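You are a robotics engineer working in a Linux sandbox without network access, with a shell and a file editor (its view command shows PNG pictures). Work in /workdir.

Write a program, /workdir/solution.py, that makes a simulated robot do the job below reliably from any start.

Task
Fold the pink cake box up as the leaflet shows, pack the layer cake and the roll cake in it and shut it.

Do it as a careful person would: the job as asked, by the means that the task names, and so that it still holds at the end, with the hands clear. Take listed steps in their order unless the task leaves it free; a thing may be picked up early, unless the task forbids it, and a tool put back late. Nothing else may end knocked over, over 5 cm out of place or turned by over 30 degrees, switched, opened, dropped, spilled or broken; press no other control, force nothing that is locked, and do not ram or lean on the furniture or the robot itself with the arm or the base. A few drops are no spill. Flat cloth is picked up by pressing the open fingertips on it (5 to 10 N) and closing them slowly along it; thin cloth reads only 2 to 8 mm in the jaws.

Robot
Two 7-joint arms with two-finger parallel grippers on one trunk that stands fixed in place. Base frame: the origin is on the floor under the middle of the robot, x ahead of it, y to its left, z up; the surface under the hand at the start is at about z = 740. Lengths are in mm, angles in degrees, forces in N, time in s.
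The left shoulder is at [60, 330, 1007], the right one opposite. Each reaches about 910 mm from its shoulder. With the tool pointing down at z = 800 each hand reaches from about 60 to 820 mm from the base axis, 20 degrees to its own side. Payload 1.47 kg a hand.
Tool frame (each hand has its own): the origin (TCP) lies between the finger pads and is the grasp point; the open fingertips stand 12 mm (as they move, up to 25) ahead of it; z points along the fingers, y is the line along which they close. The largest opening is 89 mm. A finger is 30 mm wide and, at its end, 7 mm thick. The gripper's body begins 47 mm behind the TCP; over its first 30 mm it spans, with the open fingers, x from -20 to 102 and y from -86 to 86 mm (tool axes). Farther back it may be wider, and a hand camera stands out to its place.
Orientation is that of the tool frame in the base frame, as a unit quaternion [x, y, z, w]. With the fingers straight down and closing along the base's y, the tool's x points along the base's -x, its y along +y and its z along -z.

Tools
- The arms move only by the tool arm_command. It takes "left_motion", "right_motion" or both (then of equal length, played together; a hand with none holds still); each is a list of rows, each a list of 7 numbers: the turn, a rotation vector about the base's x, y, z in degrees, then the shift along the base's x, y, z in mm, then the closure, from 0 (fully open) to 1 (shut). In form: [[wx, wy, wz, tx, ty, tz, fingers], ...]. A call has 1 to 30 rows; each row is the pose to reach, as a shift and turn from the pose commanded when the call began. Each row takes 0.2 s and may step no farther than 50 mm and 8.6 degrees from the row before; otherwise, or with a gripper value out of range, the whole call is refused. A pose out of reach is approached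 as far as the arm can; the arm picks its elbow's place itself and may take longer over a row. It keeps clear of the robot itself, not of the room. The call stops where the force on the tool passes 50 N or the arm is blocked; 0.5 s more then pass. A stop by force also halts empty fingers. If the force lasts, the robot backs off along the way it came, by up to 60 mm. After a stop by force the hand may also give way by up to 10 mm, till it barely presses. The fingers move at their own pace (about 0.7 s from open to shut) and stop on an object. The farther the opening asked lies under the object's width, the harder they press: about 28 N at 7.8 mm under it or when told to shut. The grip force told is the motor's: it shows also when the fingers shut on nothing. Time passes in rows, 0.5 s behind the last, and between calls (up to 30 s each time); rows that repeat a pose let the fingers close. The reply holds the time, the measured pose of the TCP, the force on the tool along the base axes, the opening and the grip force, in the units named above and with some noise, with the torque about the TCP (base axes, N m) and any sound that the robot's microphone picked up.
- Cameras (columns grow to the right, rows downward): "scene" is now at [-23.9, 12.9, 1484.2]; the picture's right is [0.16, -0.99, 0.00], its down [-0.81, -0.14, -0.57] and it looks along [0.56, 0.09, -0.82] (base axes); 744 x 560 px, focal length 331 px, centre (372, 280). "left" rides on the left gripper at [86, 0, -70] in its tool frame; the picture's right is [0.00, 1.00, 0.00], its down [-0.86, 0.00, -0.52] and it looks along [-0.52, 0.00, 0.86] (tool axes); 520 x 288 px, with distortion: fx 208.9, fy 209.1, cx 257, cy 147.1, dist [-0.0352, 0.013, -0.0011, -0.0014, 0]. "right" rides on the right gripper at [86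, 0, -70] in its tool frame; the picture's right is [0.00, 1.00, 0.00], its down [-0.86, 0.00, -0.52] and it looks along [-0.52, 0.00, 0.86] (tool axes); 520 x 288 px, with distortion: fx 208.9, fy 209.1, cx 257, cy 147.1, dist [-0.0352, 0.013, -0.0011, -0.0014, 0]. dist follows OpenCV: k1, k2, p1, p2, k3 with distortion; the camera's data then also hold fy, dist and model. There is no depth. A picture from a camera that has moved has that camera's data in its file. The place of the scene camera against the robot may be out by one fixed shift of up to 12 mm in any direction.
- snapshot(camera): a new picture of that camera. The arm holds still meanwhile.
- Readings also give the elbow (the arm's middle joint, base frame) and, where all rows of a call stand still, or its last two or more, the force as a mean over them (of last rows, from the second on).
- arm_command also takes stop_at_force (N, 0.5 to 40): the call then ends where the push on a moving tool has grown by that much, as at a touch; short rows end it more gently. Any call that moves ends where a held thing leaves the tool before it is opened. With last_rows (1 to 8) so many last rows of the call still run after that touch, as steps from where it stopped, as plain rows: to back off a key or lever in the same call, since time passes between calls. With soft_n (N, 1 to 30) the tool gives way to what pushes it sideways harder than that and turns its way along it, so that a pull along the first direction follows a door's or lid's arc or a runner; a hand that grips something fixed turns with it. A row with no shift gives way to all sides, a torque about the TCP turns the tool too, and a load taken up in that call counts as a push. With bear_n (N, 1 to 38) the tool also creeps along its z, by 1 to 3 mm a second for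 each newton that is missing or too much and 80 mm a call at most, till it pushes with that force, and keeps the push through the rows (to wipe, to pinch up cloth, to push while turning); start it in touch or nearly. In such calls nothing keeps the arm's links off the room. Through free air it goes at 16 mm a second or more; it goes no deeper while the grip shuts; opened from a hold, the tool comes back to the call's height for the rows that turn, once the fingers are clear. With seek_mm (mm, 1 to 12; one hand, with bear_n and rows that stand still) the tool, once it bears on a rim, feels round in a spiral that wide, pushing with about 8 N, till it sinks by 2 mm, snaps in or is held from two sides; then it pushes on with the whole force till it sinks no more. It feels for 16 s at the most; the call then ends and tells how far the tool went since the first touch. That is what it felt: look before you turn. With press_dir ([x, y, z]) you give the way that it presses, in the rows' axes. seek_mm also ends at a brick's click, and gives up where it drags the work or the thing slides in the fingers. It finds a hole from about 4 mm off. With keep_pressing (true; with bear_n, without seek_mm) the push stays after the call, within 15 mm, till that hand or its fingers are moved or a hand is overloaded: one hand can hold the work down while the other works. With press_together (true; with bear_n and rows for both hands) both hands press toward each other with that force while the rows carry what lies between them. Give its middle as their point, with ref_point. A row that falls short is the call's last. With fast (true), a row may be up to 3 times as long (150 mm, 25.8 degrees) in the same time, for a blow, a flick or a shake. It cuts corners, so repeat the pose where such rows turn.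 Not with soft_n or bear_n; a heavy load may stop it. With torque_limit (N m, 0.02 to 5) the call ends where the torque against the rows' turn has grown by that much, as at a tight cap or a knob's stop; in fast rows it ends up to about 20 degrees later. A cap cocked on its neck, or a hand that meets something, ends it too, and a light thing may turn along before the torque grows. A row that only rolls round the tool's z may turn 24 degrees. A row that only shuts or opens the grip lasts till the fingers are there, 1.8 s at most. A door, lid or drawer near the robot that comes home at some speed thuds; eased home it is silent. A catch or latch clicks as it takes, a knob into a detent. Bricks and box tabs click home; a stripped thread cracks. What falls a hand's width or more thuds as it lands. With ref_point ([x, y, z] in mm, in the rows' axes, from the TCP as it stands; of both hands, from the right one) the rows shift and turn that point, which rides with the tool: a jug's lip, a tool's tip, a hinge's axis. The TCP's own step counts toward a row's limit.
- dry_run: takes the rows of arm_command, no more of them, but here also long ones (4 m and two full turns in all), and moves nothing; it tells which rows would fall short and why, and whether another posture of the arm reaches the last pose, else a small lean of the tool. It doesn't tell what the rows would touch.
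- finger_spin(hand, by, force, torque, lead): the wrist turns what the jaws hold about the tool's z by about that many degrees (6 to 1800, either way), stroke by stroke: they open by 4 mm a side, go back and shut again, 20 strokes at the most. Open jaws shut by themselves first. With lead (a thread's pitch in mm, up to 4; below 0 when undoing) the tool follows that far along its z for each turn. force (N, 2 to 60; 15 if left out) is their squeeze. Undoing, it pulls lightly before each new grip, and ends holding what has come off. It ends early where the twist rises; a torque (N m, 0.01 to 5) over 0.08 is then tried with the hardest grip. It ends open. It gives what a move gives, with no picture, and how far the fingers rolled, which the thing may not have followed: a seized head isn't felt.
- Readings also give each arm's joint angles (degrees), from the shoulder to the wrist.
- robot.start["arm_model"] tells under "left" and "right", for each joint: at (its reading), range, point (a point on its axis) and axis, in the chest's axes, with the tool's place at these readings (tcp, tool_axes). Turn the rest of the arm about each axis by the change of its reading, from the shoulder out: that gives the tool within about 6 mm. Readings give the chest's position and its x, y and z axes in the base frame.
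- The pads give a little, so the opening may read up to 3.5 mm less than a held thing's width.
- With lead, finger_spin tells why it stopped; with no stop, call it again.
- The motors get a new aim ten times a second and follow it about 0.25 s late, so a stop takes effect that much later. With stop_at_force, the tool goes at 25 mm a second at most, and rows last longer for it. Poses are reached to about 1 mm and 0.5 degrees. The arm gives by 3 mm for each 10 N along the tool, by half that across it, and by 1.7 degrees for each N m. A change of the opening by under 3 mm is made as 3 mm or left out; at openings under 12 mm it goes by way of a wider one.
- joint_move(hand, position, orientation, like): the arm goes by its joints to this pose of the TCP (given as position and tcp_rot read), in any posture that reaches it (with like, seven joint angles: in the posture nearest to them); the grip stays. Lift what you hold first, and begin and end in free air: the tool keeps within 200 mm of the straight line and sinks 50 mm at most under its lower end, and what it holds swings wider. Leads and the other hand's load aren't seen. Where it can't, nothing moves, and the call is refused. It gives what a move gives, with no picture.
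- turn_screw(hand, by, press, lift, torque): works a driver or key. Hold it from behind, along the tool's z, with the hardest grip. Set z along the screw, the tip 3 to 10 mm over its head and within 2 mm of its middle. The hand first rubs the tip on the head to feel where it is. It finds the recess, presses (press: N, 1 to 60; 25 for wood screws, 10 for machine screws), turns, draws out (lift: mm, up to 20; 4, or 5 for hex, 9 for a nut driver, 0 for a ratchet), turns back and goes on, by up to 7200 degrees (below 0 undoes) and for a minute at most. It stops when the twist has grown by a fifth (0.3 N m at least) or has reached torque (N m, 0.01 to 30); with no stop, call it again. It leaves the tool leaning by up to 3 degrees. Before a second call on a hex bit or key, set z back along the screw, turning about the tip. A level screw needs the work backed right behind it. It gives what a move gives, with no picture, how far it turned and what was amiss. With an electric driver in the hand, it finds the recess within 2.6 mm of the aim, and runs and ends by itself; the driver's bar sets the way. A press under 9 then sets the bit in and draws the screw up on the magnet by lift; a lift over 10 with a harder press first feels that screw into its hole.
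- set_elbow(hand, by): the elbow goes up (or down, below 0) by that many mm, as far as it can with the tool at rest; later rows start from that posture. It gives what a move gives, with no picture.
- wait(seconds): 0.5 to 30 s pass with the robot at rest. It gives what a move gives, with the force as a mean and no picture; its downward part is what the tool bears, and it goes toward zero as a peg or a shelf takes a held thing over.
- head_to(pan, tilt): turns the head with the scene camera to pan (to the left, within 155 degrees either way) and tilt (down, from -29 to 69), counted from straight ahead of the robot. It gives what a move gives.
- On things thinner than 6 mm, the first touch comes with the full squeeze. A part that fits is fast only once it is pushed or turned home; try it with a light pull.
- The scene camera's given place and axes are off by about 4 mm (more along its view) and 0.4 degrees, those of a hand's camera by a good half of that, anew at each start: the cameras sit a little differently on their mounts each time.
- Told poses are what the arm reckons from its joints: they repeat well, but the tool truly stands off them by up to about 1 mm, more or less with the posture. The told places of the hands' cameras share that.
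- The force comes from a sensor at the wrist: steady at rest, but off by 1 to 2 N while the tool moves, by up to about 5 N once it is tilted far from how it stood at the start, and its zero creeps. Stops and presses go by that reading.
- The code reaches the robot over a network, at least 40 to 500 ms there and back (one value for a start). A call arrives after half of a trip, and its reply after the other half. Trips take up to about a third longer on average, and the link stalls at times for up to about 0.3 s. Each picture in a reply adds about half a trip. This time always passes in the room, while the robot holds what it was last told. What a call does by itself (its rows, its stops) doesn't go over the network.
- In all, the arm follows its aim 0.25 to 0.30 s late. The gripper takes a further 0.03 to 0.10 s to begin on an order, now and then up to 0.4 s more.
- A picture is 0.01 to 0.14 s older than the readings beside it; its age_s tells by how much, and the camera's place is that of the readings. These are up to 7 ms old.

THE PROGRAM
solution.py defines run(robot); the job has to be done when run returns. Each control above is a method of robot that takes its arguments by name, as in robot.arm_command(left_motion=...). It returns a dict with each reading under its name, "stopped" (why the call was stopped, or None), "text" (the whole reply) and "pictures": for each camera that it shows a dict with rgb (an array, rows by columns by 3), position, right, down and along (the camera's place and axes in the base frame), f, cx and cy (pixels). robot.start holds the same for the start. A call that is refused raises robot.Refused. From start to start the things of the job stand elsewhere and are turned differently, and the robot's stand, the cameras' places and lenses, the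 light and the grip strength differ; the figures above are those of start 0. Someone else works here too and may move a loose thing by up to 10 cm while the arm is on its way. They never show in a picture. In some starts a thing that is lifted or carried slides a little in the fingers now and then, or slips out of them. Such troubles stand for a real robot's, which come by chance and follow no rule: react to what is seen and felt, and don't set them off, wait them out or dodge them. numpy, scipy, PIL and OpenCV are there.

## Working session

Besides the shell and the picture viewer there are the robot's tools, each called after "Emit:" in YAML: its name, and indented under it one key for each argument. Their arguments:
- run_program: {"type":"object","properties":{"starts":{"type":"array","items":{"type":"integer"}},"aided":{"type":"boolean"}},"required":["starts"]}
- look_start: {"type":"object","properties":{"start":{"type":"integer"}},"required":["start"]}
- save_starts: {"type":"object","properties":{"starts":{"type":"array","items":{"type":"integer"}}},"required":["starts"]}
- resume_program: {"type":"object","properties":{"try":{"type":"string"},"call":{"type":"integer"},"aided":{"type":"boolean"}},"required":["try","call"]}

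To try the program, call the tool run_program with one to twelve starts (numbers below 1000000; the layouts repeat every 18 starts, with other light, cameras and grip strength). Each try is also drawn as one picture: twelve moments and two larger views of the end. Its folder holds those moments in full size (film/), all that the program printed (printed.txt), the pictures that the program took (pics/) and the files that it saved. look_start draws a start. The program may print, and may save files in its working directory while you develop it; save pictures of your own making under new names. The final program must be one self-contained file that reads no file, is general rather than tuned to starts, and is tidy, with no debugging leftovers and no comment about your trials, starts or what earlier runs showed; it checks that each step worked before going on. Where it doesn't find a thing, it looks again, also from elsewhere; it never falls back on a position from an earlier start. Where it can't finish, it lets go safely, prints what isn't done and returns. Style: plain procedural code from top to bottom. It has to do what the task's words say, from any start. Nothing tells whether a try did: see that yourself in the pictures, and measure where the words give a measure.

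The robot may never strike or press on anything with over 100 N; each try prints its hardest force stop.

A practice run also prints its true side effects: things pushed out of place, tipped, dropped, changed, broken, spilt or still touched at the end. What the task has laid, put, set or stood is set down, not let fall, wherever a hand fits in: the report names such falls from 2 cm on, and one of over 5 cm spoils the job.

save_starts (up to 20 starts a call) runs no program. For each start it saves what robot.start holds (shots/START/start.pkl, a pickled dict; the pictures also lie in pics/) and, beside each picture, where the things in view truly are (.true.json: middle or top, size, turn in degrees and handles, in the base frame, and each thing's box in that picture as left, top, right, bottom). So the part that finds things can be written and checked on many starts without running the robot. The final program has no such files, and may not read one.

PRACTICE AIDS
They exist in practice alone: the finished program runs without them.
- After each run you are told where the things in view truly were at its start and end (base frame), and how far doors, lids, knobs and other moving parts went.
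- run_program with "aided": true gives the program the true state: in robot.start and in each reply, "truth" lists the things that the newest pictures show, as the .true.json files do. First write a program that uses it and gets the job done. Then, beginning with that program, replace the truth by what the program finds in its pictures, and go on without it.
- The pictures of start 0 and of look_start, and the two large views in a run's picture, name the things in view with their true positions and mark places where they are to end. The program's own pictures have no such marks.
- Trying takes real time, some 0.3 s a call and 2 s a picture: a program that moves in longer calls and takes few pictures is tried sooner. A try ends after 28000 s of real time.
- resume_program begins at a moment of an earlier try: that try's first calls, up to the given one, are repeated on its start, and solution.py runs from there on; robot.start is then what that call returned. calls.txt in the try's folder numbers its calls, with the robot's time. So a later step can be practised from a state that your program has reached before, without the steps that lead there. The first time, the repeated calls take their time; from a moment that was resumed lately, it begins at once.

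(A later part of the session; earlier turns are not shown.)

Emit:
run_program:
  starts: [2,4,11,13]
  aided: true

```text
start 2: the program ran to its end; ended at 677 s after 254 calls; force stops 0; side effects: roll cake was dropped, not set down; roll cake was let fall 7 cm into its place; picture: runs/064_start2/film.png
truly, at the start (base frame, mm): pink cake box middle [411.0, 98.0, 741.0], turned -60.0 degrees; layer cake middle [604.0, 328.0, 771.0], turned 33.0 degrees; pink cake box inside top [414.0, 100.0, 742.0], turned -60.0 degrees; roll cake middle [608.0, -270.0, 769.0], turned -143.0 degrees; pink cake box left lid wing middle [516.0, 287.0, 741.0], turned to -0.0 degrees (shut 90.0, open 0.0); black work board middle [604.0, 328.0, 748.0], turned 33.0 degrees; pink cake box left back ear middle [428.0, 249.0, 741.0], turned to 0.0 degrees (shut 90.0, open 0.0); pink cake box lid middle [570.0, 191.0, 741.0], turned to -0.1 degrees (shut 90.0, open 0.0); pink cake box tuck flap middle [646.0, 236.0, 741.0], turned to -0.1 degrees (shut 90.0, open 0.0); pink cake box back wall middle [491.0, 145.0, 741.0], turned to 0.0 degrees (shut 90.0, open 0.0); pink cake box left wall top middle [332.0, 233.0, 741.0], turned to 0.0 degrees (shut 90.0, open 0.0); pink cake box left outer wall middle [348.0, 206.0, 741.0], turned to 0.0 degrees (shut 90.0, open 0.0); pink cake box left inner wall middle [316.0, 259.0, 741.0], turned to 0.0 degrees (shut 90.0, open 0.0); pink cake box right lid wing middle [627.0, 98.0, 741.0], turned to 0.0 degrees (shut 90.0, open 0.0); pink cake box left front ear middle [271.0, 157.0, 741.0], turned to 0.0 degrees (shut 90.0, open 0.0); pink cake box right back ear middle [551.0, 39.0, 741.0], turned to -0.0 degrees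 (shut 90.0, open 0.0)
truly, at the end (base frame, mm): pink cake box middle [442.0, 2.0, 741.0], turned -89.0 degrees; layer cake middle [472.0, 5.0, 759.0], turned -87.0 degrees; pink cake box inside top [446.0, 2.0, 742.0], turned -89.0 degrees; roll cake middle [408.0, 2.0, 759.0], turned -88.0 degrees; black work board middle [602.0, 328.0, 746.0], turned 34.0 degrees; pink cake box left lid wing middle [485.0, 87.0, 864.0], turned to 98.2 degrees (shut 90.0, open 0.0); pink cake box left wall top middle [440.0, 96.0, 799.0], turned to 89.5 degrees (shut 90.0, open 0.0); pink cake box right lid wing middle [488.0, -81.0, 864.0], turned to 100.4 degrees (shut 90.0, open 0.0); pink cake box right wall top middle [444.0, -92.0, 799.0], turned to 89.0 degrees (shut 90.0, open 0.0); red work board middle [608.0, -270.0, 746.0], turned -143.0 degrees; pink cake box left inner wall middle [440.0, 93.0, 770.0], turned to 90.0 degrees (shut 90.0, open 0.0); pink cake box right outer wall middle [444.0, -94.0, 770.0], turned to 89.5 degrees (shut 90.0, open 0.0); pink cake box right inner wall middle [444.0, -89.0, 770.0], turned to 90.3 degrees (shut 90.0, open 0.0); pink cake box left back ear middle [476.0, 96.0, 769.0], turned to 89.6 degrees (shut 90.0, open 0.0)
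truly, parts that move: pink cake box left lid wing turns from 90 (shut) to 0 (open) degrees: -0 at the start, -1.8 to 164.3 on the way, 98.2 at the end; pink cake box left back ear turns from 90 (shut) to 0 (open) degrees: 0 at the start, -1.1 to 161.4 on the way, 89.6 at the end; pink cake box lid turns from 90 (shut) to 0 (open) degrees: -0.1 at the start, -6.2 to 12.1 on the way, -1.2 at the end; pink cake box tuck flap turns from 90 (shut) to 0 (open) degrees: -0.1 at the start, -0.1 to 59.5 on the way, 40 at the end; pink cake box back wall turns from 90 (shut) to 0 (open) degrees: 0 at the start, -1.6 to 91.6 on the way, 89.3 at the end; pink cake box left wall top turns from 90 (shut) to 0 (open) degrees: 0 at the start, -11.8 to 102.7 on the way, 89.5 at the end; pink cake box left outer wall turns from 90 (shut) to 0 (open) degrees: 0 at the start, -1.2 to 90.5 on the way, 89.5 at the end; pink cake box left inner wall turns from 90 (shut) to 0 (open) degrees: 0 at the start, -9.7 to 107.7 on the way, 90 at the end
=94/92 LBE=90/92 back=nan/64 front=nan/62
      front ear by hand 92
 313 fold the right ear [371.   2.   0.] err [0.7 0.1 1.3] RFE=92/92 RBE=nan/94 back=nan/61 front=74/64
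      front ear by hand 92
 329 straighten the fro [370.   1.   0.] err [0.8 1.1 0.5] front=nan/87 back=nan/63
       rolled w 30.4 [ 1. -1.  0.] front=87 LBE=90 LFE=90 LI=48 LO=90 LT=102 box[366.0, 0.0, 741.0] t0
       eased w 10.4 [ 1. -0. -0.] front=87 LBE=90 LFE=90 LI=96 LO=90 LT=83 box[369.0, 1.0, 741.0] t0
       pressed w 0.0 [-3.  3. 16.] LBE=90 LFE=91 LI=90 LO=90 LT=90 box[369.0, 1.0, 741.0] t0
 403 fold the left wall [369.   1.   0.] err [1.  0.5 1.2] LO=90/87 LT=90/90 LI=90/90 LFE=90/90 LBE=90/90 back=nan/91
       rolled w 30.4 [1. 0. 1.] front=87 RBE=90 RFE=90 RI=44 RO=90 RT=103 box[370.0, 1.0, 741.0] t0
       eased w 10.4 [ 0. -1.  0.] front=87 RBE=90 RFE=90 RI=96 RO=90 RT=84 box[370.0, 1.0, 741.0] t0
       pressed w 0.0 [-2. -3. 15.] front=88 RBE=90 RFE=90 RI=90 RO=90 RT=89 box[370.0, 1.0, 741.0] t0
 468 fold the right wal [370.   1.   1.] err [-2.4  0.5  1.2] RO=90/88 RT=89/90 RI=90/90 RFE=90/90 RBE=90/90 back=nan/90
 484 move the box back [450.   0.   0.] err [-3.2  1.9  0.6] back=nan/89
 515 fold the tuck flap [446.   1.   0.] err [-1.6  1.2  1.1] tuck=nan/49 back=nan/87 lid=nan/3
 547 fold the left wing [444.   2.   1.] err [-1.2  1.   0.2] LW=nan/94 back=nan/84 lid=nan/5
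 580 fold the right win [442.   2.   1.] err [-0.8  1.8  0.8] RW=nan/101 back=nan/83 lid=nan/6
 595 push the board bac [442.   2.   1.] err [-1.1  1.8  0.9] 
      scene layer [602. 329. 752.  34.] err [-5.5 -3.   0.   1.2]
      left layer [602. 329. 752.  34.] err [ 2.8  1.2  5.1 -0.1]
      left layer [602. 329. 752.  34.] err [3.  1.2 4.7 0.1]
      left layer [603. 328. 817.  34.] err [ 1.8  0.7 -0.8  2.2]
      left layer [422.   6. 817. -88.] err [ 0.2 -1.3 -1.2 -0.2]
 637 pack the layer cak [442.   2.   1.] err [-0.4  1.6  0.7] 
      scene layer [472.   5. 742. -87.] err [1.8 1.2 0.  0.8]
      scene roll  [ 608. -270.  752. -143.] err [4.  2.  0.  0.5]
      right roll  [ 608. -270.  752. -143.] err [ 0.2  2.5 -2.3 -0.2]
      right roll  [ 608. -270.  752. -143.] err [-0.4  2.2 -1.  -0.2]
      right roll  [ 607. -267.  816. -143.] err [-1.2  3.   0.5 -2.5]
      right roll  [409.   2. 816. -89.] err None
Trouble while trying to pack the roll cake: the roll cake is not in the fingers
Not done: could not pack the roll cake (the box is not to be seen); the steps after it are left undone.

start 4: the program ran to its end; ended at 733 s after 266 calls; force stops 1, the hardest at 54 N; side effects: layer cake broken; picture: runs/064_start4/film.png
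truly, at the start (base frame, mm): pink cake box middle [562.0, -28.0, 741.0], turned -108.0 degrees; layer cake middle [671.0, 388.0, 769.0], turned -150.0 degrees; pink cake box inside top [566.0, -29.0, 742.0], turned -108.0 degrees; roll cake middle [711.0, -298.0, 769.0], turned -155.0 degrees; pink cake box left front ear middle [513.0, 116.0, 741.0], turned to -0.0 degrees (shut 90.0, open 0.0); pink cake box front wall middle [474.0, 1.0, 741.0], turned to 0.0 degrees (shut 90.0, open 0.0); pink cake box left outer wall middle [601.0, 91.0, 741.0], turned to 0.0 degrees (shut 90.0, open 0.0); pink cake box left wall top middle [610.0, 121.0, 741.0], turned to 0.0 degrees (shut 90.0, open 0.0); pink cake box left inner wall middle [620.0, 150.0, 741.0], turned to 0.0 degrees (shut 90.0, open 0.0); pink cake box right front ear middle [438.0, -115.0, 741.0], turned to -0.0 degrees (shut 90.0, open 0.0); pink cake box left back ear middle [686.0, 60.0, 741.0], turned to 0.0 degrees (shut 90.0, open 0.0); pink cake box back wall middle [650.0, -57.0, 741.0], turned to -0.0 degrees (shut 90.0, open 0.0); pink cake box right outer wall middle [523.0, -147.0, 741.0], turned to 0.0 degrees (shut 90.0, open 0.0); pink cake box right wall top middle [513.0, -176.0, 741.0], turned to 0.0 degrees (shut 90.0, open 0.0); black work board middle [671.0, 388.0, 746.0], turned -150.0 degrees
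truly, at the end (base frame, mm): pink cake box middle [480.0, -73.0, 741.0], turned -116.0 degrees; layer cake middle [462.0, -43.0, 752.0], turned 68.0 degrees; pink cake box inside top [484.0, -74.0, 742.0], turned -116.0 degrees; pink cake box right wall top middle [439.0, -157.0, 799.0], turned to 90.1 degrees (shut 90.0, open 0.0); pink cake box right lid wing middle [437.0, -150.0, 790.0], turned to 87.8 degrees (shut 90.0, open 0.0); pink cake box right outer wall middle [438.0, -159.0, 770.0], turned to 89.6 degrees (shut 90.0, open 0.0); black work board middle [671.0, 388.0, 746.0], turned -150.0 degrees; pink cake box lid middle [482.0, -74.0, 811.0], turned to 78.4 degrees (shut 90.0, open 0.0)
truly, parts that move: pink cake box left front ear turns from 90 (shut) to 0 (open) degrees: -0 at the start, -13.2 to 162.2 on the way, 89.6 at the end; pink cake box front wall turns from 90 (shut) to 0 (open) degrees: 0 at the start, 0 to 144.3 on the way, 89.4 at the end; pink cake box left outer wall turns from 90 (shut) to 0 (open) degrees: 0 at the start, -0.6 to 90.4 on the way, 89.6 at the end; pink cake box left wall top turns from 90 (shut) to 0 (open) degrees: 0 at the start, -0.1 to 101.2 on the way, 94 at the end; pink cake box left inner wall turns from 90 (shut) to 0 (open) degrees: 0 at the start, 0 to 106.2 on the way, 86.2 at the end; pink cake box right front ear turns from 90 (shut) to 0 (open) degrees: -0 at the start, -13.2 to 167.1 on the way, 89.6 at the end; pink cake box left back ear turns from 90 (shut) to 0 (open) degrees: 0 at the start, -1.2 to 161.3 on the way, 89.6 at the end; pink cake box back wall turns from 90 (shut) to 0 (open) degrees: -0 at the start, -1.7 to 91.6 on the way, 90.1 at the end
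.8] RW=98/96 back=nan/83 lid=nan/6
      scene layer [ 671.  388.  752. -150.] err [-1.8 -4.8  0.   0.6]
      left layer [ 671.  388.  752. -150.] err [-0.9  0.9  2.3  0.4]
      left layer [ 671.  388.  752. -150.] err [-1.   0.5  0.   0.4]
      left layer [ 671.  389.  818. -150.] err [-1.2 -0.8 -1.7 -0.7]
      left layer [471.  -2. 818.  87.] err [ 0.4  0.1 -1.7  1.7]
   [stop] pack the layer cake stopped in row 9 (left hand): the force on the tool passed its limit at 54 N (the readings are from after the 
Trouble while trying to pack the layer cake: stopped in row 9 (left hand): the force on the tool passed its limit at 54 N (the readings are from after the stop); the commanded pose is now the measured one
 626 pack the layer cak [494. -68. -24.] err [0.4 0.3 0.5] 
      scene layer [476. -39. 742.  77.] err [ 20.9  -9.7   0.  -18. ]
      scene roll  [ 711. -298.  752. -155.] err [-1.5  2.2  0.  -2.7]
      right roll  [ 711. -298.  752. -155.] err [-1.   0.2  2.1  0.1]
      right roll  [ 711. -298.  752. -155.] err [-2.  -0.8  2.8 -0.1]
      right roll  [ 711. -298.  818. -155.] err [-3.5 -1.1 -1.6 -1.4]
   [stop] pack the roll cake stopped in row 15 (right hand): the held thing left the tool; the commanded pose is now the measured one
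Trouble while trying to pack the roll cake: stopped in row 15 (right hand): the held thing left the tool; the commanded pose is now the measured one
 656 pack the roll cake [494. -68. -24.] err [0.4 0.3 0.5] 
      scene roll  [ 513. -307.  740. -114.] err None
      scene roll  [ 513. -307.  740. -114.] err [-10.2   9.   12.   -0.9]
      right roll  [ 513. -307.  740. -114.] err [-1.9 -1.8  1.2 -0.5]
      right roll  [ 513. -307.  740. -114.] err [-1.9 -1.2  3.1 -0.7]
      right roll  [ 512. -306.  805. -114.] err [-4.4 -2.3  3.4 -1.3]
   [stop] pack the roll cake stopped in row 15 (right hand): the held thing left the tool; the commanded pose is now the measured one
Trouble while trying to pack the roll cake: stopped in row 15 (right hand): the held thing left the tool; the commanded pose is now the measured one
 686 pack the roll cake [494. -69. -24.] err [ 1.9  0.6 -0.9] 
      scene roll  [ 460.  -76.  759. -112.] err [ 32.9  -4.2 -17.  -17.9]
Trouble while trying to shut the lid: a hand fell short of its pose
The right hand could not move away freely: a hand fell short of its pose
 732 shut the lid [480. -73. -26.] err [ 0.3  1.4 -0.7] lid=78/90 tuck=nan/90 back=nan/88
The box is folded, packed and shut.

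start 11: the program ran to its end; ended at 86 s after 47 calls; force stops 0; side effects: none; picture: runs/064_start11/film.png
truly, at the start (base frame, mm): pink cake box middle [448.0, -61.0, 741.0], turned -58.0 degrees; layer cake middle [550.0, 293.0, 769.0], turned 99.0 degrees; pink cake box inside top [451.0, -59.0, 742.0], turned -58.0 degrees; roll cake middle [561.0, -373.0, 769.0], turned 14.0 degrees; pink cake box left back ear middle [461.0, 91.0, 741.0], turned to 0.0 degrees (shut 90.0, open 0.0); pink cake box left lid wing middle [548.0, 131.0, 741.0], turned to 0.0 degrees (shut 90.0, open 0.0); pink cake box left outer wall middle [382.0, 45.0, 741.0], turned to 0.0 degrees (shut 90.0, open 0.0); pink cake box right front ear middle [435.0, -212.0, 741.0], turned to -0.0 degrees (shut 90.0, open 0.0); pink cake box left wall top middle [365.0, 72.0, 741.0], turned to 0.0 degrees (shut 90.0, open 0.0); pink cake box back wall middle [526.0, -12.0, 741.0], turned to -0.0 degrees (shut 90.0, open 0.0); pink cake box left inner wall middle [349.0, 98.0, 741.0], turned to 0.0 degrees (shut 90.0, open 0.0); pink cake box lid middle [604.0, 37.0, 741.0], turned to 0.0 degrees (shut 90.0, open 0.0); pink cake box right inner wall middle [547.0, -219.0, 741.0], turned to 0.0 degrees (shut 90.0, open 0.0); pink cake box right wall top middle [530.0, -193.0, 741.0], turned to 0.0 degrees (shut 90.0, open 0.0); pink cake box right outer wall middle [514.0, -167.0, 741.0], turned to 0.0 degrees (shut 90.0, open 0.0); red work board middle [561.0, -373.0, 746.0], turned 14.0 degrees
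truly, at the end (base frame, mm): pink cake box middle [448.0, -61.0, 741.0], turned -58.0 degrees; layer cake middle [550.0, 293.0, 769.0], turned 99.0 degrees; pink cake box inside top [451.0, -59.0, 742.0], turned -58.0 degrees; roll cake middle [561.0, -373.0, 769.0], turned 14.0 degrees; red work board middle [561.0, -373.0, 746.0], turned 14.0 degrees; pink cake box right front ear middle [435.0, -212.0, 741.0], turned to -0.0 degrees (shut 90.0, open 0.0); black work board middle [550.0, 293.0, 746.0], turned 99.0 degrees; pink cake box right inner wall middle [547.0, -219.0, 741.0], turned to 0.0 degrees (shut 90.0, open 0.0); pink cake box right wall top middle [530.0, -193.0, 741.0], turned to 0.0 degrees (shut 90.0, open 0.0); pink cake box front wall middle [369.0, -109.0, 741.0], turned to 0.0 degrees (shut 90.0, open 0.0); pink cake box right outer wall middle [514.0, -167.0, 741.0], turned to 0.0 degrees (shut 90.0, open 0.0); pink cake box left inner wall middle [349.0, 98.0, 741.0], turned to 0.0 degrees (shut 90.0, open 0.0)
truly, parts that move: pink cake box left back ear turns from 90 (shut) to 0 (open) degrees: 0 at the start, 0 to 0 on the way, 0 at the end; pink cake box left lid wing turns from 90 (shut) to 0 (open) degrees: 0 at the start, 0 to 0 on the way, 0 at the end; pink cake box left outer wall turns from 90 (shut) to 0 (open) degrees: 0 at the start, 0 to 0 on the way, 0 at the end; pink cake box right front ear turns from 90 (shut) to 0 (open) degrees: -0 at the start, -0 to -0 on the way, -0 at the end; pink cake box left wall top turns from 90 (shut) to 0 (open) degrees: 0 at the start, 0 to 0 on the way, 0 at the end; pink cake box back wall turns from 90 (shut) to 0 (open) degrees: -0 at the start, -0 to -0 on the way, -0 at the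 end; pink cake box left inner wall turns from 90 (shut) to 0 (open) degrees: 0 at the start, 0 to 0 on the way, 0 at the end; pink cake box lid turns from 90 (shut) to 0 (open) degrees: 0 at the start, 0 to 0 on the way, 0 at the end
   7 find the things [448. -61.  32.] err [-3.2 10.2  0. ] 
Trouble while trying to measure the blank: the two views of the blank disagree
  33 measure the blank [448. -61.  32.] err [-3.2 10.2  0. ] 
Trouble while trying to measure the blank: the two views of the blank disagree
  57 measure the blank [448. -61.  32.] err [-3.2 10.2 -0.1] 
Trouble while trying to measure the blank: the two views of the blank disagree
  81 measure the blank [448. -61.  32.] err [-3.2 10.2 -0.1] 
Not done: could not measure the blank (it did not work in 3 tries); the steps after it are left undone.

start 13: the program ran to its end; ended at 695 s after 299 calls; force stops 0; side effects: roll cake on the floor; layer cake broken; roll cake broken; roll cake was dropped, not set down; roll cake was let fall 73 cm into its place; picture: runs/064_start13/film.png
truly, at the start (base frame, mm): pink cake box middle [447.0, -61.0, 741.0], turned -110.0 degrees; layer cake middle [680.0, 242.0, 769.0], turned -165.0 degrees; pink cake box inside top [451.0, -63.0, 742.0], turned -110.0 degrees; roll cake middle [637.0, -284.0, 771.0], turned 15.0 degrees; black work board middle [680.0, 242.0, 746.0], turned -165.0 degrees; pink cake box left inner wall middle [511.0, 115.0, 741.0], turned to -0.0 degrees (shut 90.0, open 0.0); pink cake box left wall top middle [501.0, 86.0, 741.0], turned to -0.0 degrees (shut 90.0, open 0.0); pink cake box left outer wall middle [490.0, 56.0, 741.0], turned to 0.1 degrees (shut 90.0, open 0.0); pink cake box right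 outer wall middle [404.0, -179.0, 741.0], turned to -0.0 degrees (shut 90.0, open 0.0); pink cake box right wall top middle [394.0, -208.0, 741.0], turned to 0.0 degrees (shut 90.0, open 0.0); pink cake box left back ear middle [574.0, 22.0, 741.0], turned to -0.0 degrees (shut 90.0, open 0.0); pink cake box right inner wall middle [383.0, -237.0, 741.0], turned to 0.0 degrees (shut 90.0, open 0.0); pink cake box right back ear middle [491.0, -207.0, 741.0], turned to -0.0 degrees (shut 90.0, open 0.0); pink cake box right front ear middle [320.0, -144.0, 741.0], turned to -0.0 degrees (shut 90.0, open 0.0); pink cake box left front ear middle [403.0, 84.0, 741.0], turned to 0.0 degrees (shut 90.0, open 0.0); pink cake box back wall middle [534.0, -93.0, 741.0], turned to 0.0 degrees (shut 90.0, open 0.0)
truly, at the end (base frame, mm): pink cake box middle [409.0, -224.0, 741.0], turned -101.0 degrees; layer cake middle [415.0, -189.0, 780.0], turned 132.0 degrees; pink cake box inside top [413.0, -225.0, 742.0], turned -101.0 degrees; roll cake middle [334.0, -537.0, 10.0], turned 150.0 degrees; pink cake box right lid wing middle [439.0, -322.0, 865.0], turned to 81.0 degrees (shut 90.0, open 0.0); pink cake box right wall top middle [392.0, -317.0, 799.0], turned to 88.9 degrees (shut 90.0, open 0.0); pink cake box tuck flap middle [466.0, -235.0, 945.0], turned to 35.7 degrees (shut 90.0, open 0.0); pink cake box right outer wall middle [392.0, -319.0, 770.0], turned to 89.5 degrees (shut 90.0, open 0.0); pink cake box right inner wall middle [393.0, -314.0, 770.0], turned to 90.4 degrees (shut 90.0, open 0.0); pink cake box lid middle [476.0, -237.0, 861.0], turned to -1.3 degrees (shut 90.0, open 0.0); pink cake box front wall middle [346.0, -213.0, 770.0], turned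 to 88.6 degrees (shut 90.0, open 0.0); pink cake box back wall middle [473.0, -236.0, 770.0], turned to 88.5 degrees (shut 90.0, open 0.0); pink cake box left lid wing middle [471.0, -148.0, 865.0], turned to 93.4 degrees (shut 90.0, open 0.0); pink cake box left wall top middle [427.0, -132.0, 799.0], turned to 96.6 degrees (shut 90.0, open 0.0); pink cake box left front ear middle [391.0, -126.0, 769.0], turned to 89.6 degrees (shut 90.0, open 0.0); pink cake box left inner wall middle [426.0, -135.0, 770.0], turned to 82.7 degrees (shut 90.0, open 0.0)
truly, parts that move: pink cake box left inner wall turns from 90 (shut) to 0 (open) degrees: -0 at the start, -0 to 107.6 on the way, 82.7 at the end; pink cake box left wall top turns from 90 (shut) to 0 (open) degrees: -0 at the start, -0.1 to 100.8 on the way, 96.6 at the end; pink cake box left outer wall turns from 90 (shut) to 0 (open) degrees: 0.1 at the start, -0.7 to 90.5 on the way, 89.6 at the end; pink cake box right outer wall turns from 90 (shut) to 0 (open) degrees: -0 at the start, -0 to 90.4 on the way, 89.5 at the end; pink cake box right wall top turns from 90 (shut) to 0 (open) degrees: 0 at the start, -0.2 to 103.2 on the way, 88.9 at the end; pink cake box left back ear turns from 90 (shut) to 0 (open) degrees: -0 at the start, -1.2 to 160.2 on the way, 89.6 at the end; pink cake box right inner wall turns from 90 (shut) to 0 (open) degrees: 0 at the start, 0 to 108.1 on the way, 90.4 at the end; pink cake box right back ear turns from 90 (shut) to 0 (open) degrees: -0 at the start, -3.2 to 166.5 on the way, 89.6 at the end
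layer [ 680.  243.  817. -165.] err [ 4.5  0.  -0.1  2.9]
      left layer [430.   5. 817.  88.] err [-0.2 -5.7 -0.1  2.6]
   [stop] pack the layer cake stopped in row 9 (left hand): the held thing left the tool; the commanded pose is now the measured one
Trouble while trying to pack the layer cake: a hand fell short of its pose
The left hand could not move away freely: a hand fell short of its pose
 609 pack the layer cak [435. -38. -41.] err [-1.6  4.9 -0.9] 
      scene layer [445.   0. 739.  83.] err [ 13.9   2.9   3.  -17.6]
      scene roll  [ 637. -280.  752.   14.] err [-1.2  1.8  0.  -1.1]
      right roll  [ 637. -280.  752.   14.] err [ 1.1  3.1  3.8 -0.6]
      right roll  [ 637. -280.  752.   14.] err [ 1.1  2.8  5.5 -0.4]
      right roll  [ 637. -279.  818.   14.] err [-0.9  1.7 -1.4 -0.8]
      right roll  [409. -12. 801.  48.] err [-1.6  5.  15.2 -2. ]
 637 pack the roll cake [ 407. -198.   -5.] err [2.4 3.4 0.1] 
      scene roll  [ 403. -284.  835.   -1.] err None
      scene roll  [ 300. -440.  901.   -1.] err [  75.5 -138.5 -149.   -23. ]
      right roll  [ 334. -537.  -12.  150.] err None
Trouble while trying to pack the roll cake: the hand camera does not show the roll cake
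 652 pack the roll cake [ 409. -224.  -11.] err [ 2.9  2.4 -0.1] 
      scene roll  [ 334. -537.  -12.  150.] err None
      scene roll  [ 334. -537.  -12.  150.] err None
      left roll  [ 334. -537.  -12.  150.] err None
      right roll  [ 334. -537.  -12.  150.] err None
Trouble while trying to pack the roll cake: the roll cake is not to be seen
 663 pack the roll cake [ 409. -224.  -11.] err [ 3.4  2.1 -0.4] 
      scene roll  [ 334. -537.  -12.  150.] err None
      scene roll  [ 334. -537.  -12.  150.] err None
      left roll  [ 334. -537.  -12.  150.] err None
      right roll  [ 334. -537.  -12.  150.] err None
Trouble while trying to pack the roll cake: the roll cake is not to be seen
 675 pack the roll cake [ 409. -224.  -11.] err [ 3.4  2.1 -0.4] 
      scene roll  [ 334. -537.  -12.  150.] err None
      scene roll  [ 334. -537.  -12.  150.] err None
      left roll  [ 334. -537.  -12.  150.] err None
      right roll  [ 334. -537.  -12.  150.] err None
Trouble while trying to pack the roll cake: the roll cake is not to be seen
 689 pack the roll cake [ 409. -224.  -11.] err [ 3.4  2.1 -0.4] 
      scene roll  [ 334. -537.  -12.  150.] err None
Not done: could not pack the roll cake (it did not work in 5 tries); the steps after it are left undone.
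```

```bash
cd /workdir && grep -n "wing\|move the box back\|tuck" runs/064_start4/printed.txt runs/064_start13/printed.txt | cut -c1-160; awk '$2>590 && $2<628' runs/064_start4/calls.txt | tr '\n' ';'; echo; ls runs/064_start4/pics | tail -36 | grep png | tr '\n' ' '; ls runs/064_start4/film
```

```text
runs/064_start4/printed.txt:24: 479 move the box back [490.  -1.   0.] err [ 0.7  1.  -0.4] back=nan/89
runs/064_start4/printed.txt:25: 511 fold the tuck flap [492.  -2.  -1.] err [-2.6  0.5  0.1] tuck=nan/49 back=nan/88 lid=nan/4
runs/064_start4/printed.txt:26: 546 fold the left wing [488.  -2.  -1.] err [-0.9  0.9 -1.4] LW=96/92 back=nan/84 lid=nan/4
runs/064_start4/printed.txt:55: 732 shut the lid [480. -73. -26.] err [ 0.3  1.4 -0.7] lid=78/90 tuck=nan/90 back=nan/88
runs/064_start13/printed.txt:26: 460 move the box back [450.  -5.   0.] err [-0.6  3.7 -0.4] back=nan/91
runs/064_start13/printed.txt:27: 491 fold the tuck flap [450.  -4.   0.] err [-1.5  3.4 -0.8] tuck=nan/49 back=nan/87 lid=nan/4
runs/064_start13/printed.txt:28: 522 fold the left wing [448.  -5.  -1.] err [-1.2  3.1 -0.8] LW=94/90 back=nan/84 lid=nan/5
191 592.5 s arm_command;192 592.9 s snapshot;193 594.9 s arm_command;194 595.3 s snapshot;195 597.3 s arm_command;196 599.4 s arm_command;197 601.1 s arm_command;198 601.5 s snapshot;199 608.7 s arm_command;200 610.7 s arm_command;201 611.1 s snapshot;202 613.9 s arm_command;203 615.0 s arm_command;204 617.1 s arm_command;205 618.6 s arm_command;206 620.1 s arm_command;207 621.7 s arm_command;208 622.8 s joint_move;209 626.0 s joint_move;210 626.3 s snapshot;211 627.2 s snapshot;212 627.8 s snapshot;
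226_left.png 230_left.png 233_left.png 243_scene.png 244_scene.png 245_scene.png 247_right.png 249_right.png 253_right.png 262_scene.png 263_scene.png 264_scene.png 266_right.png 268_right.png 272_right.png 281_scene.png 282_scene.png 300_scene.png 00_0s.png
01_39s.png
02_69s.png
03_141s.png
04_249s.png
05_318s.png
06_464s.png
07_547s.png
08_620s.png
09_657s.png
10_687s.png
11_733s.png
```

```bash
cd /workdir && ls && wc -l src/*.py && cat build.sh && cat src/a_geom.py src/b_arm.py
```

```text
build.sh
chk.py
e1.py
e10.py
e11.py
e12.py
e13.py
e14.py
e15.py
e16.py
e17.py
e2.py
e3.py
e4.py
e5.py
e6.py
e7.py
e8.py
e9.py
kin.py
lib0.py
lib1.py
lib2.py
model.py
mos.py
pics
rec.py
rs.py
runs
shots
solution.py
src
start0
stub.py
tmp
vis.py
x1.py
   92 src/a_geom.py
  184 src/b_arm.py
   94 src/c_eyes.py
  151 src/d_find.py
   91 src/dev.py
  403 src/e_steps.py
  111 src/f_run.py
 1126 total
#!/bin/bash
cd /workdir/src; cat a_geom.py b_arm.py c_eyes.py d_find.py e_steps.py f_run.py > ../solution.py
if [ -n "$1" ]; then cat dev.py >> ../solution.py; echo "USE_TRUTH = $1" >> ../solution.py; fi
if [ -n "$2" ]; then cat ../$2 >> ../solution.py; fi
cd ..; python3 -c "exec(open('solution.py').read())"
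"""Folds a roll-end cake box from its flat blank, packs two cakes in it and shuts it.

Places on the box are given in its own frame: u toward the lid, v to the left, h up from
the table, with the origin under the middle of its base. A side s is +1 (left) or -1 (right).
"""
import re

import cv2
import numpy as np
from scipy.spatial.transform import Rotation

TABLE = 740.0
HAND = {1: 'left', -1: 'right'}
state = {}


def vec(*numbers):
    return np.array(numbers, float)


def unit(v):
    return np.asarray(v, float) / np.linalg.norm(v)


def rot(axis, degrees):
    return cv2.Rodrigues(unit(axis) * np.radians(degrees))[0]


def turn(degrees):
    return rot((0, 0, 1), degrees)


def cos_sin(degrees):
    return np.cos(np.radians(degrees)), np.sin(np.radians(degrees))


# ---------------------------------------------------------------- the blank

def both_sides(half):
    return np.vstack([half, half[::-1] * (1, -1)])


def blank_panels():
    """Name: (parent, point on the crease, crease direction, outline in the flat blank)."""
    panels = {
        'base': (None, None, None, both_sides(vec((-63.6, 95.8), (63.6, 95.8)))),
        'front': ('base', (-63.6, 0), (0, 1),
                  both_sides(vec((-63.6, 93.4), (-121.5, 93.4), (-121.5, 10), (-114, 7), (-111.5, 0)))),
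        'back': ('base', (63.6, 0), (0, -1), both_sides(vec((63.6, 93.4), (121.5, 93.4)))),
        'lid': ('back', (121.5, 0), (0, -1), both_sides(vec((121.5, 87.5), (245.7, 87.5)))),
        'tuck': ('lid', (245.7, 0), (0, -1), both_sides(vec((245.7, 84), (280, 84), (293, 77), (299, 62)))),
    }
    ear = vec((65, 93.4), (66, 150), (70, 153.5), (104, 153.5), (118, 128), (120.5, 93.4))
    wing = vec((123, 87.5), (129, 105), (143, 119), (160, 130), (176, 137.5), (224, 137.5), (242, 87.5))
    for s, side in HAND.items():
        for name, parent, v, outline in (
                ('front ear', 'front', 93.4, ear * (-1, 1)),
                ('back ear', 'back', 93.4, ear),
                ('wing', 'lid', 87.5, wing),
                ('outer', 'base', 95.8, vec((-64.5, 95.8), (-64.5, 153.8), (64.5, 153.8), (64.5, 95.8))),
                ('top', side + ' outer', 153.8, vec((-61, 153.8), (-61, 158.6), (61, 158.6), (61, 153.8))),
                ('inner', side + ' top', 158.6, vec((-61, 158.6), (-58.5, 215.5), (58.5, 215.5), (61, 158.6)))):
            panels[side + ' ' + name] = (parent, (0, s * v), (s, 0), outline * (1, s))
    return panels


PANELS = blank_panels()


def panel_frames(folds):
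    """Turn and shift of each panel in the box frame, for these fold angles."""
    frames = {'base': (np.eye(3), vec(0, 0, 1))}
    for name, (parent, point, axis, _) in PANELS.items():
        if parent and folds.get(name):
            R0, t0 = frames[parent]
            R, p = rot((*axis, 0), folds[name]), vec(*point, 0)
            frames[name] = (R0 @ R, t0 + R0 @ (p - R @ p))
        elif parent:
            frames[name] = frames[parent]
    return frames


def on_panel(name, folds, u, v):
    """Where a point of the flat blank lies once folded, and the axes of its panel."""
    R, t = panel_frames(folds)[name]
    return R @ vec(u, v, 0) + t, R


def box_faces(pose, folds):
    """The panels' outlines in the base frame, for a box at pose (x, y, yaw)."""
    B, centre = turn(pose[2]), vec(pose[0], pose[1], TABLE)
    return [PANELS[name][3] @ (B @ R)[:, :2].T + (B @ t + centre) for name, (R, t) in panel_frames(folds).items()]


# ---------------------------------------------------------------- the arms

JOINT_POINTS = vec((0, 0, 0), (0, 0, 0), (0, 0, 293), (52.5, 0, 293), (-25, 0, 635.5), (-25, 0, 635.5), (-101, 0, 732.5))
JOINT_RANGE = vec((-172, -113, -172, 0, -172, -92, -172), (172, 115, 172, 178, 172, 175, 172))


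def call(control, **arguments):
    state['reading'] = getattr(state['robot'], control)(**arguments)
    return state['reading']


def reading(s, name):
    return state['reading'][HAND[s] + '_' + name]


def measured(s):
    return vec(*reading(s, 'position')), Rotation.from_quat(reading(s, 'tcp_rot')).as_matrix()


def resync(s):
    state[s] = (*measured(s), state[s][2])


def tip_ahead(opening):
    """How far the fingertips stand ahead of the TCP."""
    return np.sqrt(55 ** 2 - (opening / 2 - 9) ** 2) - 29.84


def down(yaw=0, pitch=0, roll=0):
    """Tool pointing down with its x toward yaw, then pitched and rolled about its own axes."""
    return turn(yaw) @ np.diag((1., -1, -1)) @ rot((0, 1, 0), pitch) @ rot((1, 0, 0), roll)


def lean(yaw, toward_u=0, toward_v=0):
    """Tool pointing down with its x toward yaw, its body leaning by these angles."""
    slope = np.tan(np.radians((toward_u, toward_v)))
    tilt = np.degrees(np.arctan(np.hypot(*slope)))
    return rot((-slope[1], slope[0], 0), tilt) @ down(yaw) if tilt else down(yaw)


def waypoint(tip, R, opening=0, pose=None):
    """TCP pose that brings the middle of the fingertips to a place in the box frame."""
    x, y, yaw = state['pose'] if pose is None else pose
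    R = turn(yaw) @ R
    return vec(x, y, TABLE) + turn(yaw) @ vec(*tip) - R[:, 2] * tip_ahead(opening), R, opening


def rotation_between(first, second):
    return Rotation.from_matrix(second @ first.T).as_rotvec()


def rows_through(paths, mm, deg):
    """Cuts the hands' paths into rows of at most mm and deg, in step with each other."""
    rows, last = [], {s: state[s] for s in paths}
    for goals in zip(*paths.values()):
        goals = dict(zip(paths, goals))
        turns = {s: rotation_between(last[s][1], goals[s][1]) for s in paths}
        count = int(np.ceil(max(max(np.linalg.norm(goals[s][0] - last[s][0]) / mm,
                                    np.degrees(np.linalg.norm(turns[s])) / deg, 0.5) for s in paths) - 1e-6))
        for t in np.arange(1, count + 1) / count:
            rows.append({s: (last[s][0] + t * (goals[s][0] - last[s][0]),
                             Rotation.from_rotvec(t * turns[s]).as_matrix() @ last[s][1], goals[s][2]) for s in paths})
        last = goals
    return rows


def play(paths, mm=40, deg=8, hold=0, loaded=False, **options):
    """Moves the hands along {side: TCP waypoints}. True if a touch ended the move."""
    rows = rows_through(paths, mm, deg)
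    rows += rows[-1:] * hold
    while rows:
        part, rows = rows[:30], rows[30:]
        motions = {HAND[s] + '_motion': [
            [*np.degrees(rotation_between(state[s][1], row[s][1])).tolist(),
             *(row[s][0] - state[s][0]).tolist(), float(1 - row[s][2] / 89)] for row in part] for s in paths}
        stopped = call('arm_command', **motions, **options)['stopped']
        state.update(part[-1])
        if not stopped and all(np.linalg.norm(measured(s)[0] - state[s][0]) < 12 for s in paths):
            continue
        for s in paths:
            resync(s)
        if stopped and 'as much as was asked' in stopped:
            return True
        if loaded or 'left the tool' not in (stopped or ''):
            raise RuntimeError(stopped or 'a hand fell short of its pose')
        # Fingers that slide off a flap also count as a thing leaving the tool: carry on.
        rest = part[int(re.search(r'row (\d+)', stopped).group(1)) - 1:] + rows
        rows = rows_through({s: [row[s] for row in rest] for s in paths}, mm, deg)
    return False


def path(s, poses, **options):
    """Moves one hand along (fingertips, tool axes[, opening]) poses in the box frame."""
    return play({s: [waypoint(*pose) for pose in poses]}, **options)


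def shift(s, offset, opening=None, **options):
    position, R = measured(s)
    return play({s: [(position + offset, R, state[s][2] if opening is None else opening)]}, **options)


def forward(s, angles):
    """The TCP's pose and the joints' points and axes for these joint angles."""
    R, t, points, axes = np.eye(3), vec(60, 330 * s, 1007), [], []
    for i, point in enumerate(JOINT_POINTS):
        axis = vec(0, 1, 0) if i % 2 else vec(0, 0, -s)
        points.append(R @ point + t)
        axes.append(R @ axis)
        step = rot(axis, angles[i])
        t, R = R @ (point - step @ point) + t, R @ step
    return R @ vec(-101, 0, 882.3) + t, R @ np.diag((-1., -1, 1)), np.array(points), np.array(axes)


def posture(s, position, R):
    """Elbow-up joint angles for a pose, as far from the twisting joints' limits as can be."""
    found = []
    for wrist in (0, 110, -110):
        angles = vec(-s * np.degrees(np.arctan2(position[1] - 330 * s, position[0] - 60)), 10, 0, 110, 0, 60, wrist)
        for n in range(80):
            tcp, axes_now, points, axes = forward(s, angles)
            error = np.r_[(position - tcp) / 300, rotation_between(axes_now, R)]
            J = np.vstack([np.cross(axes, tcp - points).T / 300, axes.T])
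            inverse = J.T @ np.linalg.inv(J @ J.T + 1e-3 * np.eye(6))
            relax = -np.radians(angles) * vec(0, 0, 0.2, 0, 0.06, 0, 0.02) * (n < 70)
            step = inverse @ (error - J @ relax) + relax
            angles = np.clip(angles + np.degrees(step / max(1, np.abs(step).max() / 0.4)), *JOINT_RANGE)
        found.append((3e4 * np.linalg.norm(error) + np.abs(angles) @ vec(0, 0, 1, 0, 0.5, 0, 0.3), angles.tolist()))
    return min(found)[1]


def swing(s, goal):
    """Goes through free air by the joints, which also brings the arm into a good posture."""
    position, R, _ = goal
    call('joint_move', hand=HAND[s], position=position.tolist(),
         orientation=Rotation.from_matrix(R).as_quat().tolist(), like=posture(s, position, R))
    resync(s)


def park_pose(s):
    x, y, _ = state['pose']
    return waypoint((max(x - 20, 310), y + s * 250, 170), down(), 0, (0, 0, 0))


def park(*sides):
    play({s: [park_pose(s)] for s in sides})


def aside_pose(s):
    return vec(310, s * 440, 1000), down(), 0


def stand_aside():
    """Takes both hands out of the scene camera's view of the table."""
    for s in HAND:
        if np.linalg.norm(measured(s)[0] - aside_pose(s)[0]) > 10:
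            swing(s, aside_pose(s))


def press(s, u, v, R, opening, depth):
    """Feels for the card from above and then bears on it by sinking that much deeper."""
    path(s, [((u, v, 14), R, opening)])
    if not path(s, [((u, v, -6), R, opening)], stop_at_force=3):
        raise RuntimeError('nothing was felt under the fingertips')
    shift(s, vec(0, 0, -depth), mm=5)


def retreat():
    """Lets go of whatever the hands hold and takes them out of the way."""
    def back_off(s):
        resync(s)
        if state[s][0][2] < TABLE + 200:
            shift(s, vec(0, 0, 0), max(45, min(state[s][2] + 12, 89)), hold=4)
            shift(s, -60 * measured(s)[1][:, 2], mm=20)
            shift(s, vec(0, 0, max(0, TABLE + 240 - measured(s)[0][2])))
        shift(s, vec(0, 0, 0), 0)

    for move in (back_off, lambda s: swing(s, aside_pose(s))):
        for s in sorted(HAND, key=lambda s: -s * measured(s)[0][1]):
            try:
                move(s)
            except (RuntimeError, state['robot'].Refused) as trouble:
                print('The', HAND[s], 'hand could not move away freely:', trouble)
```

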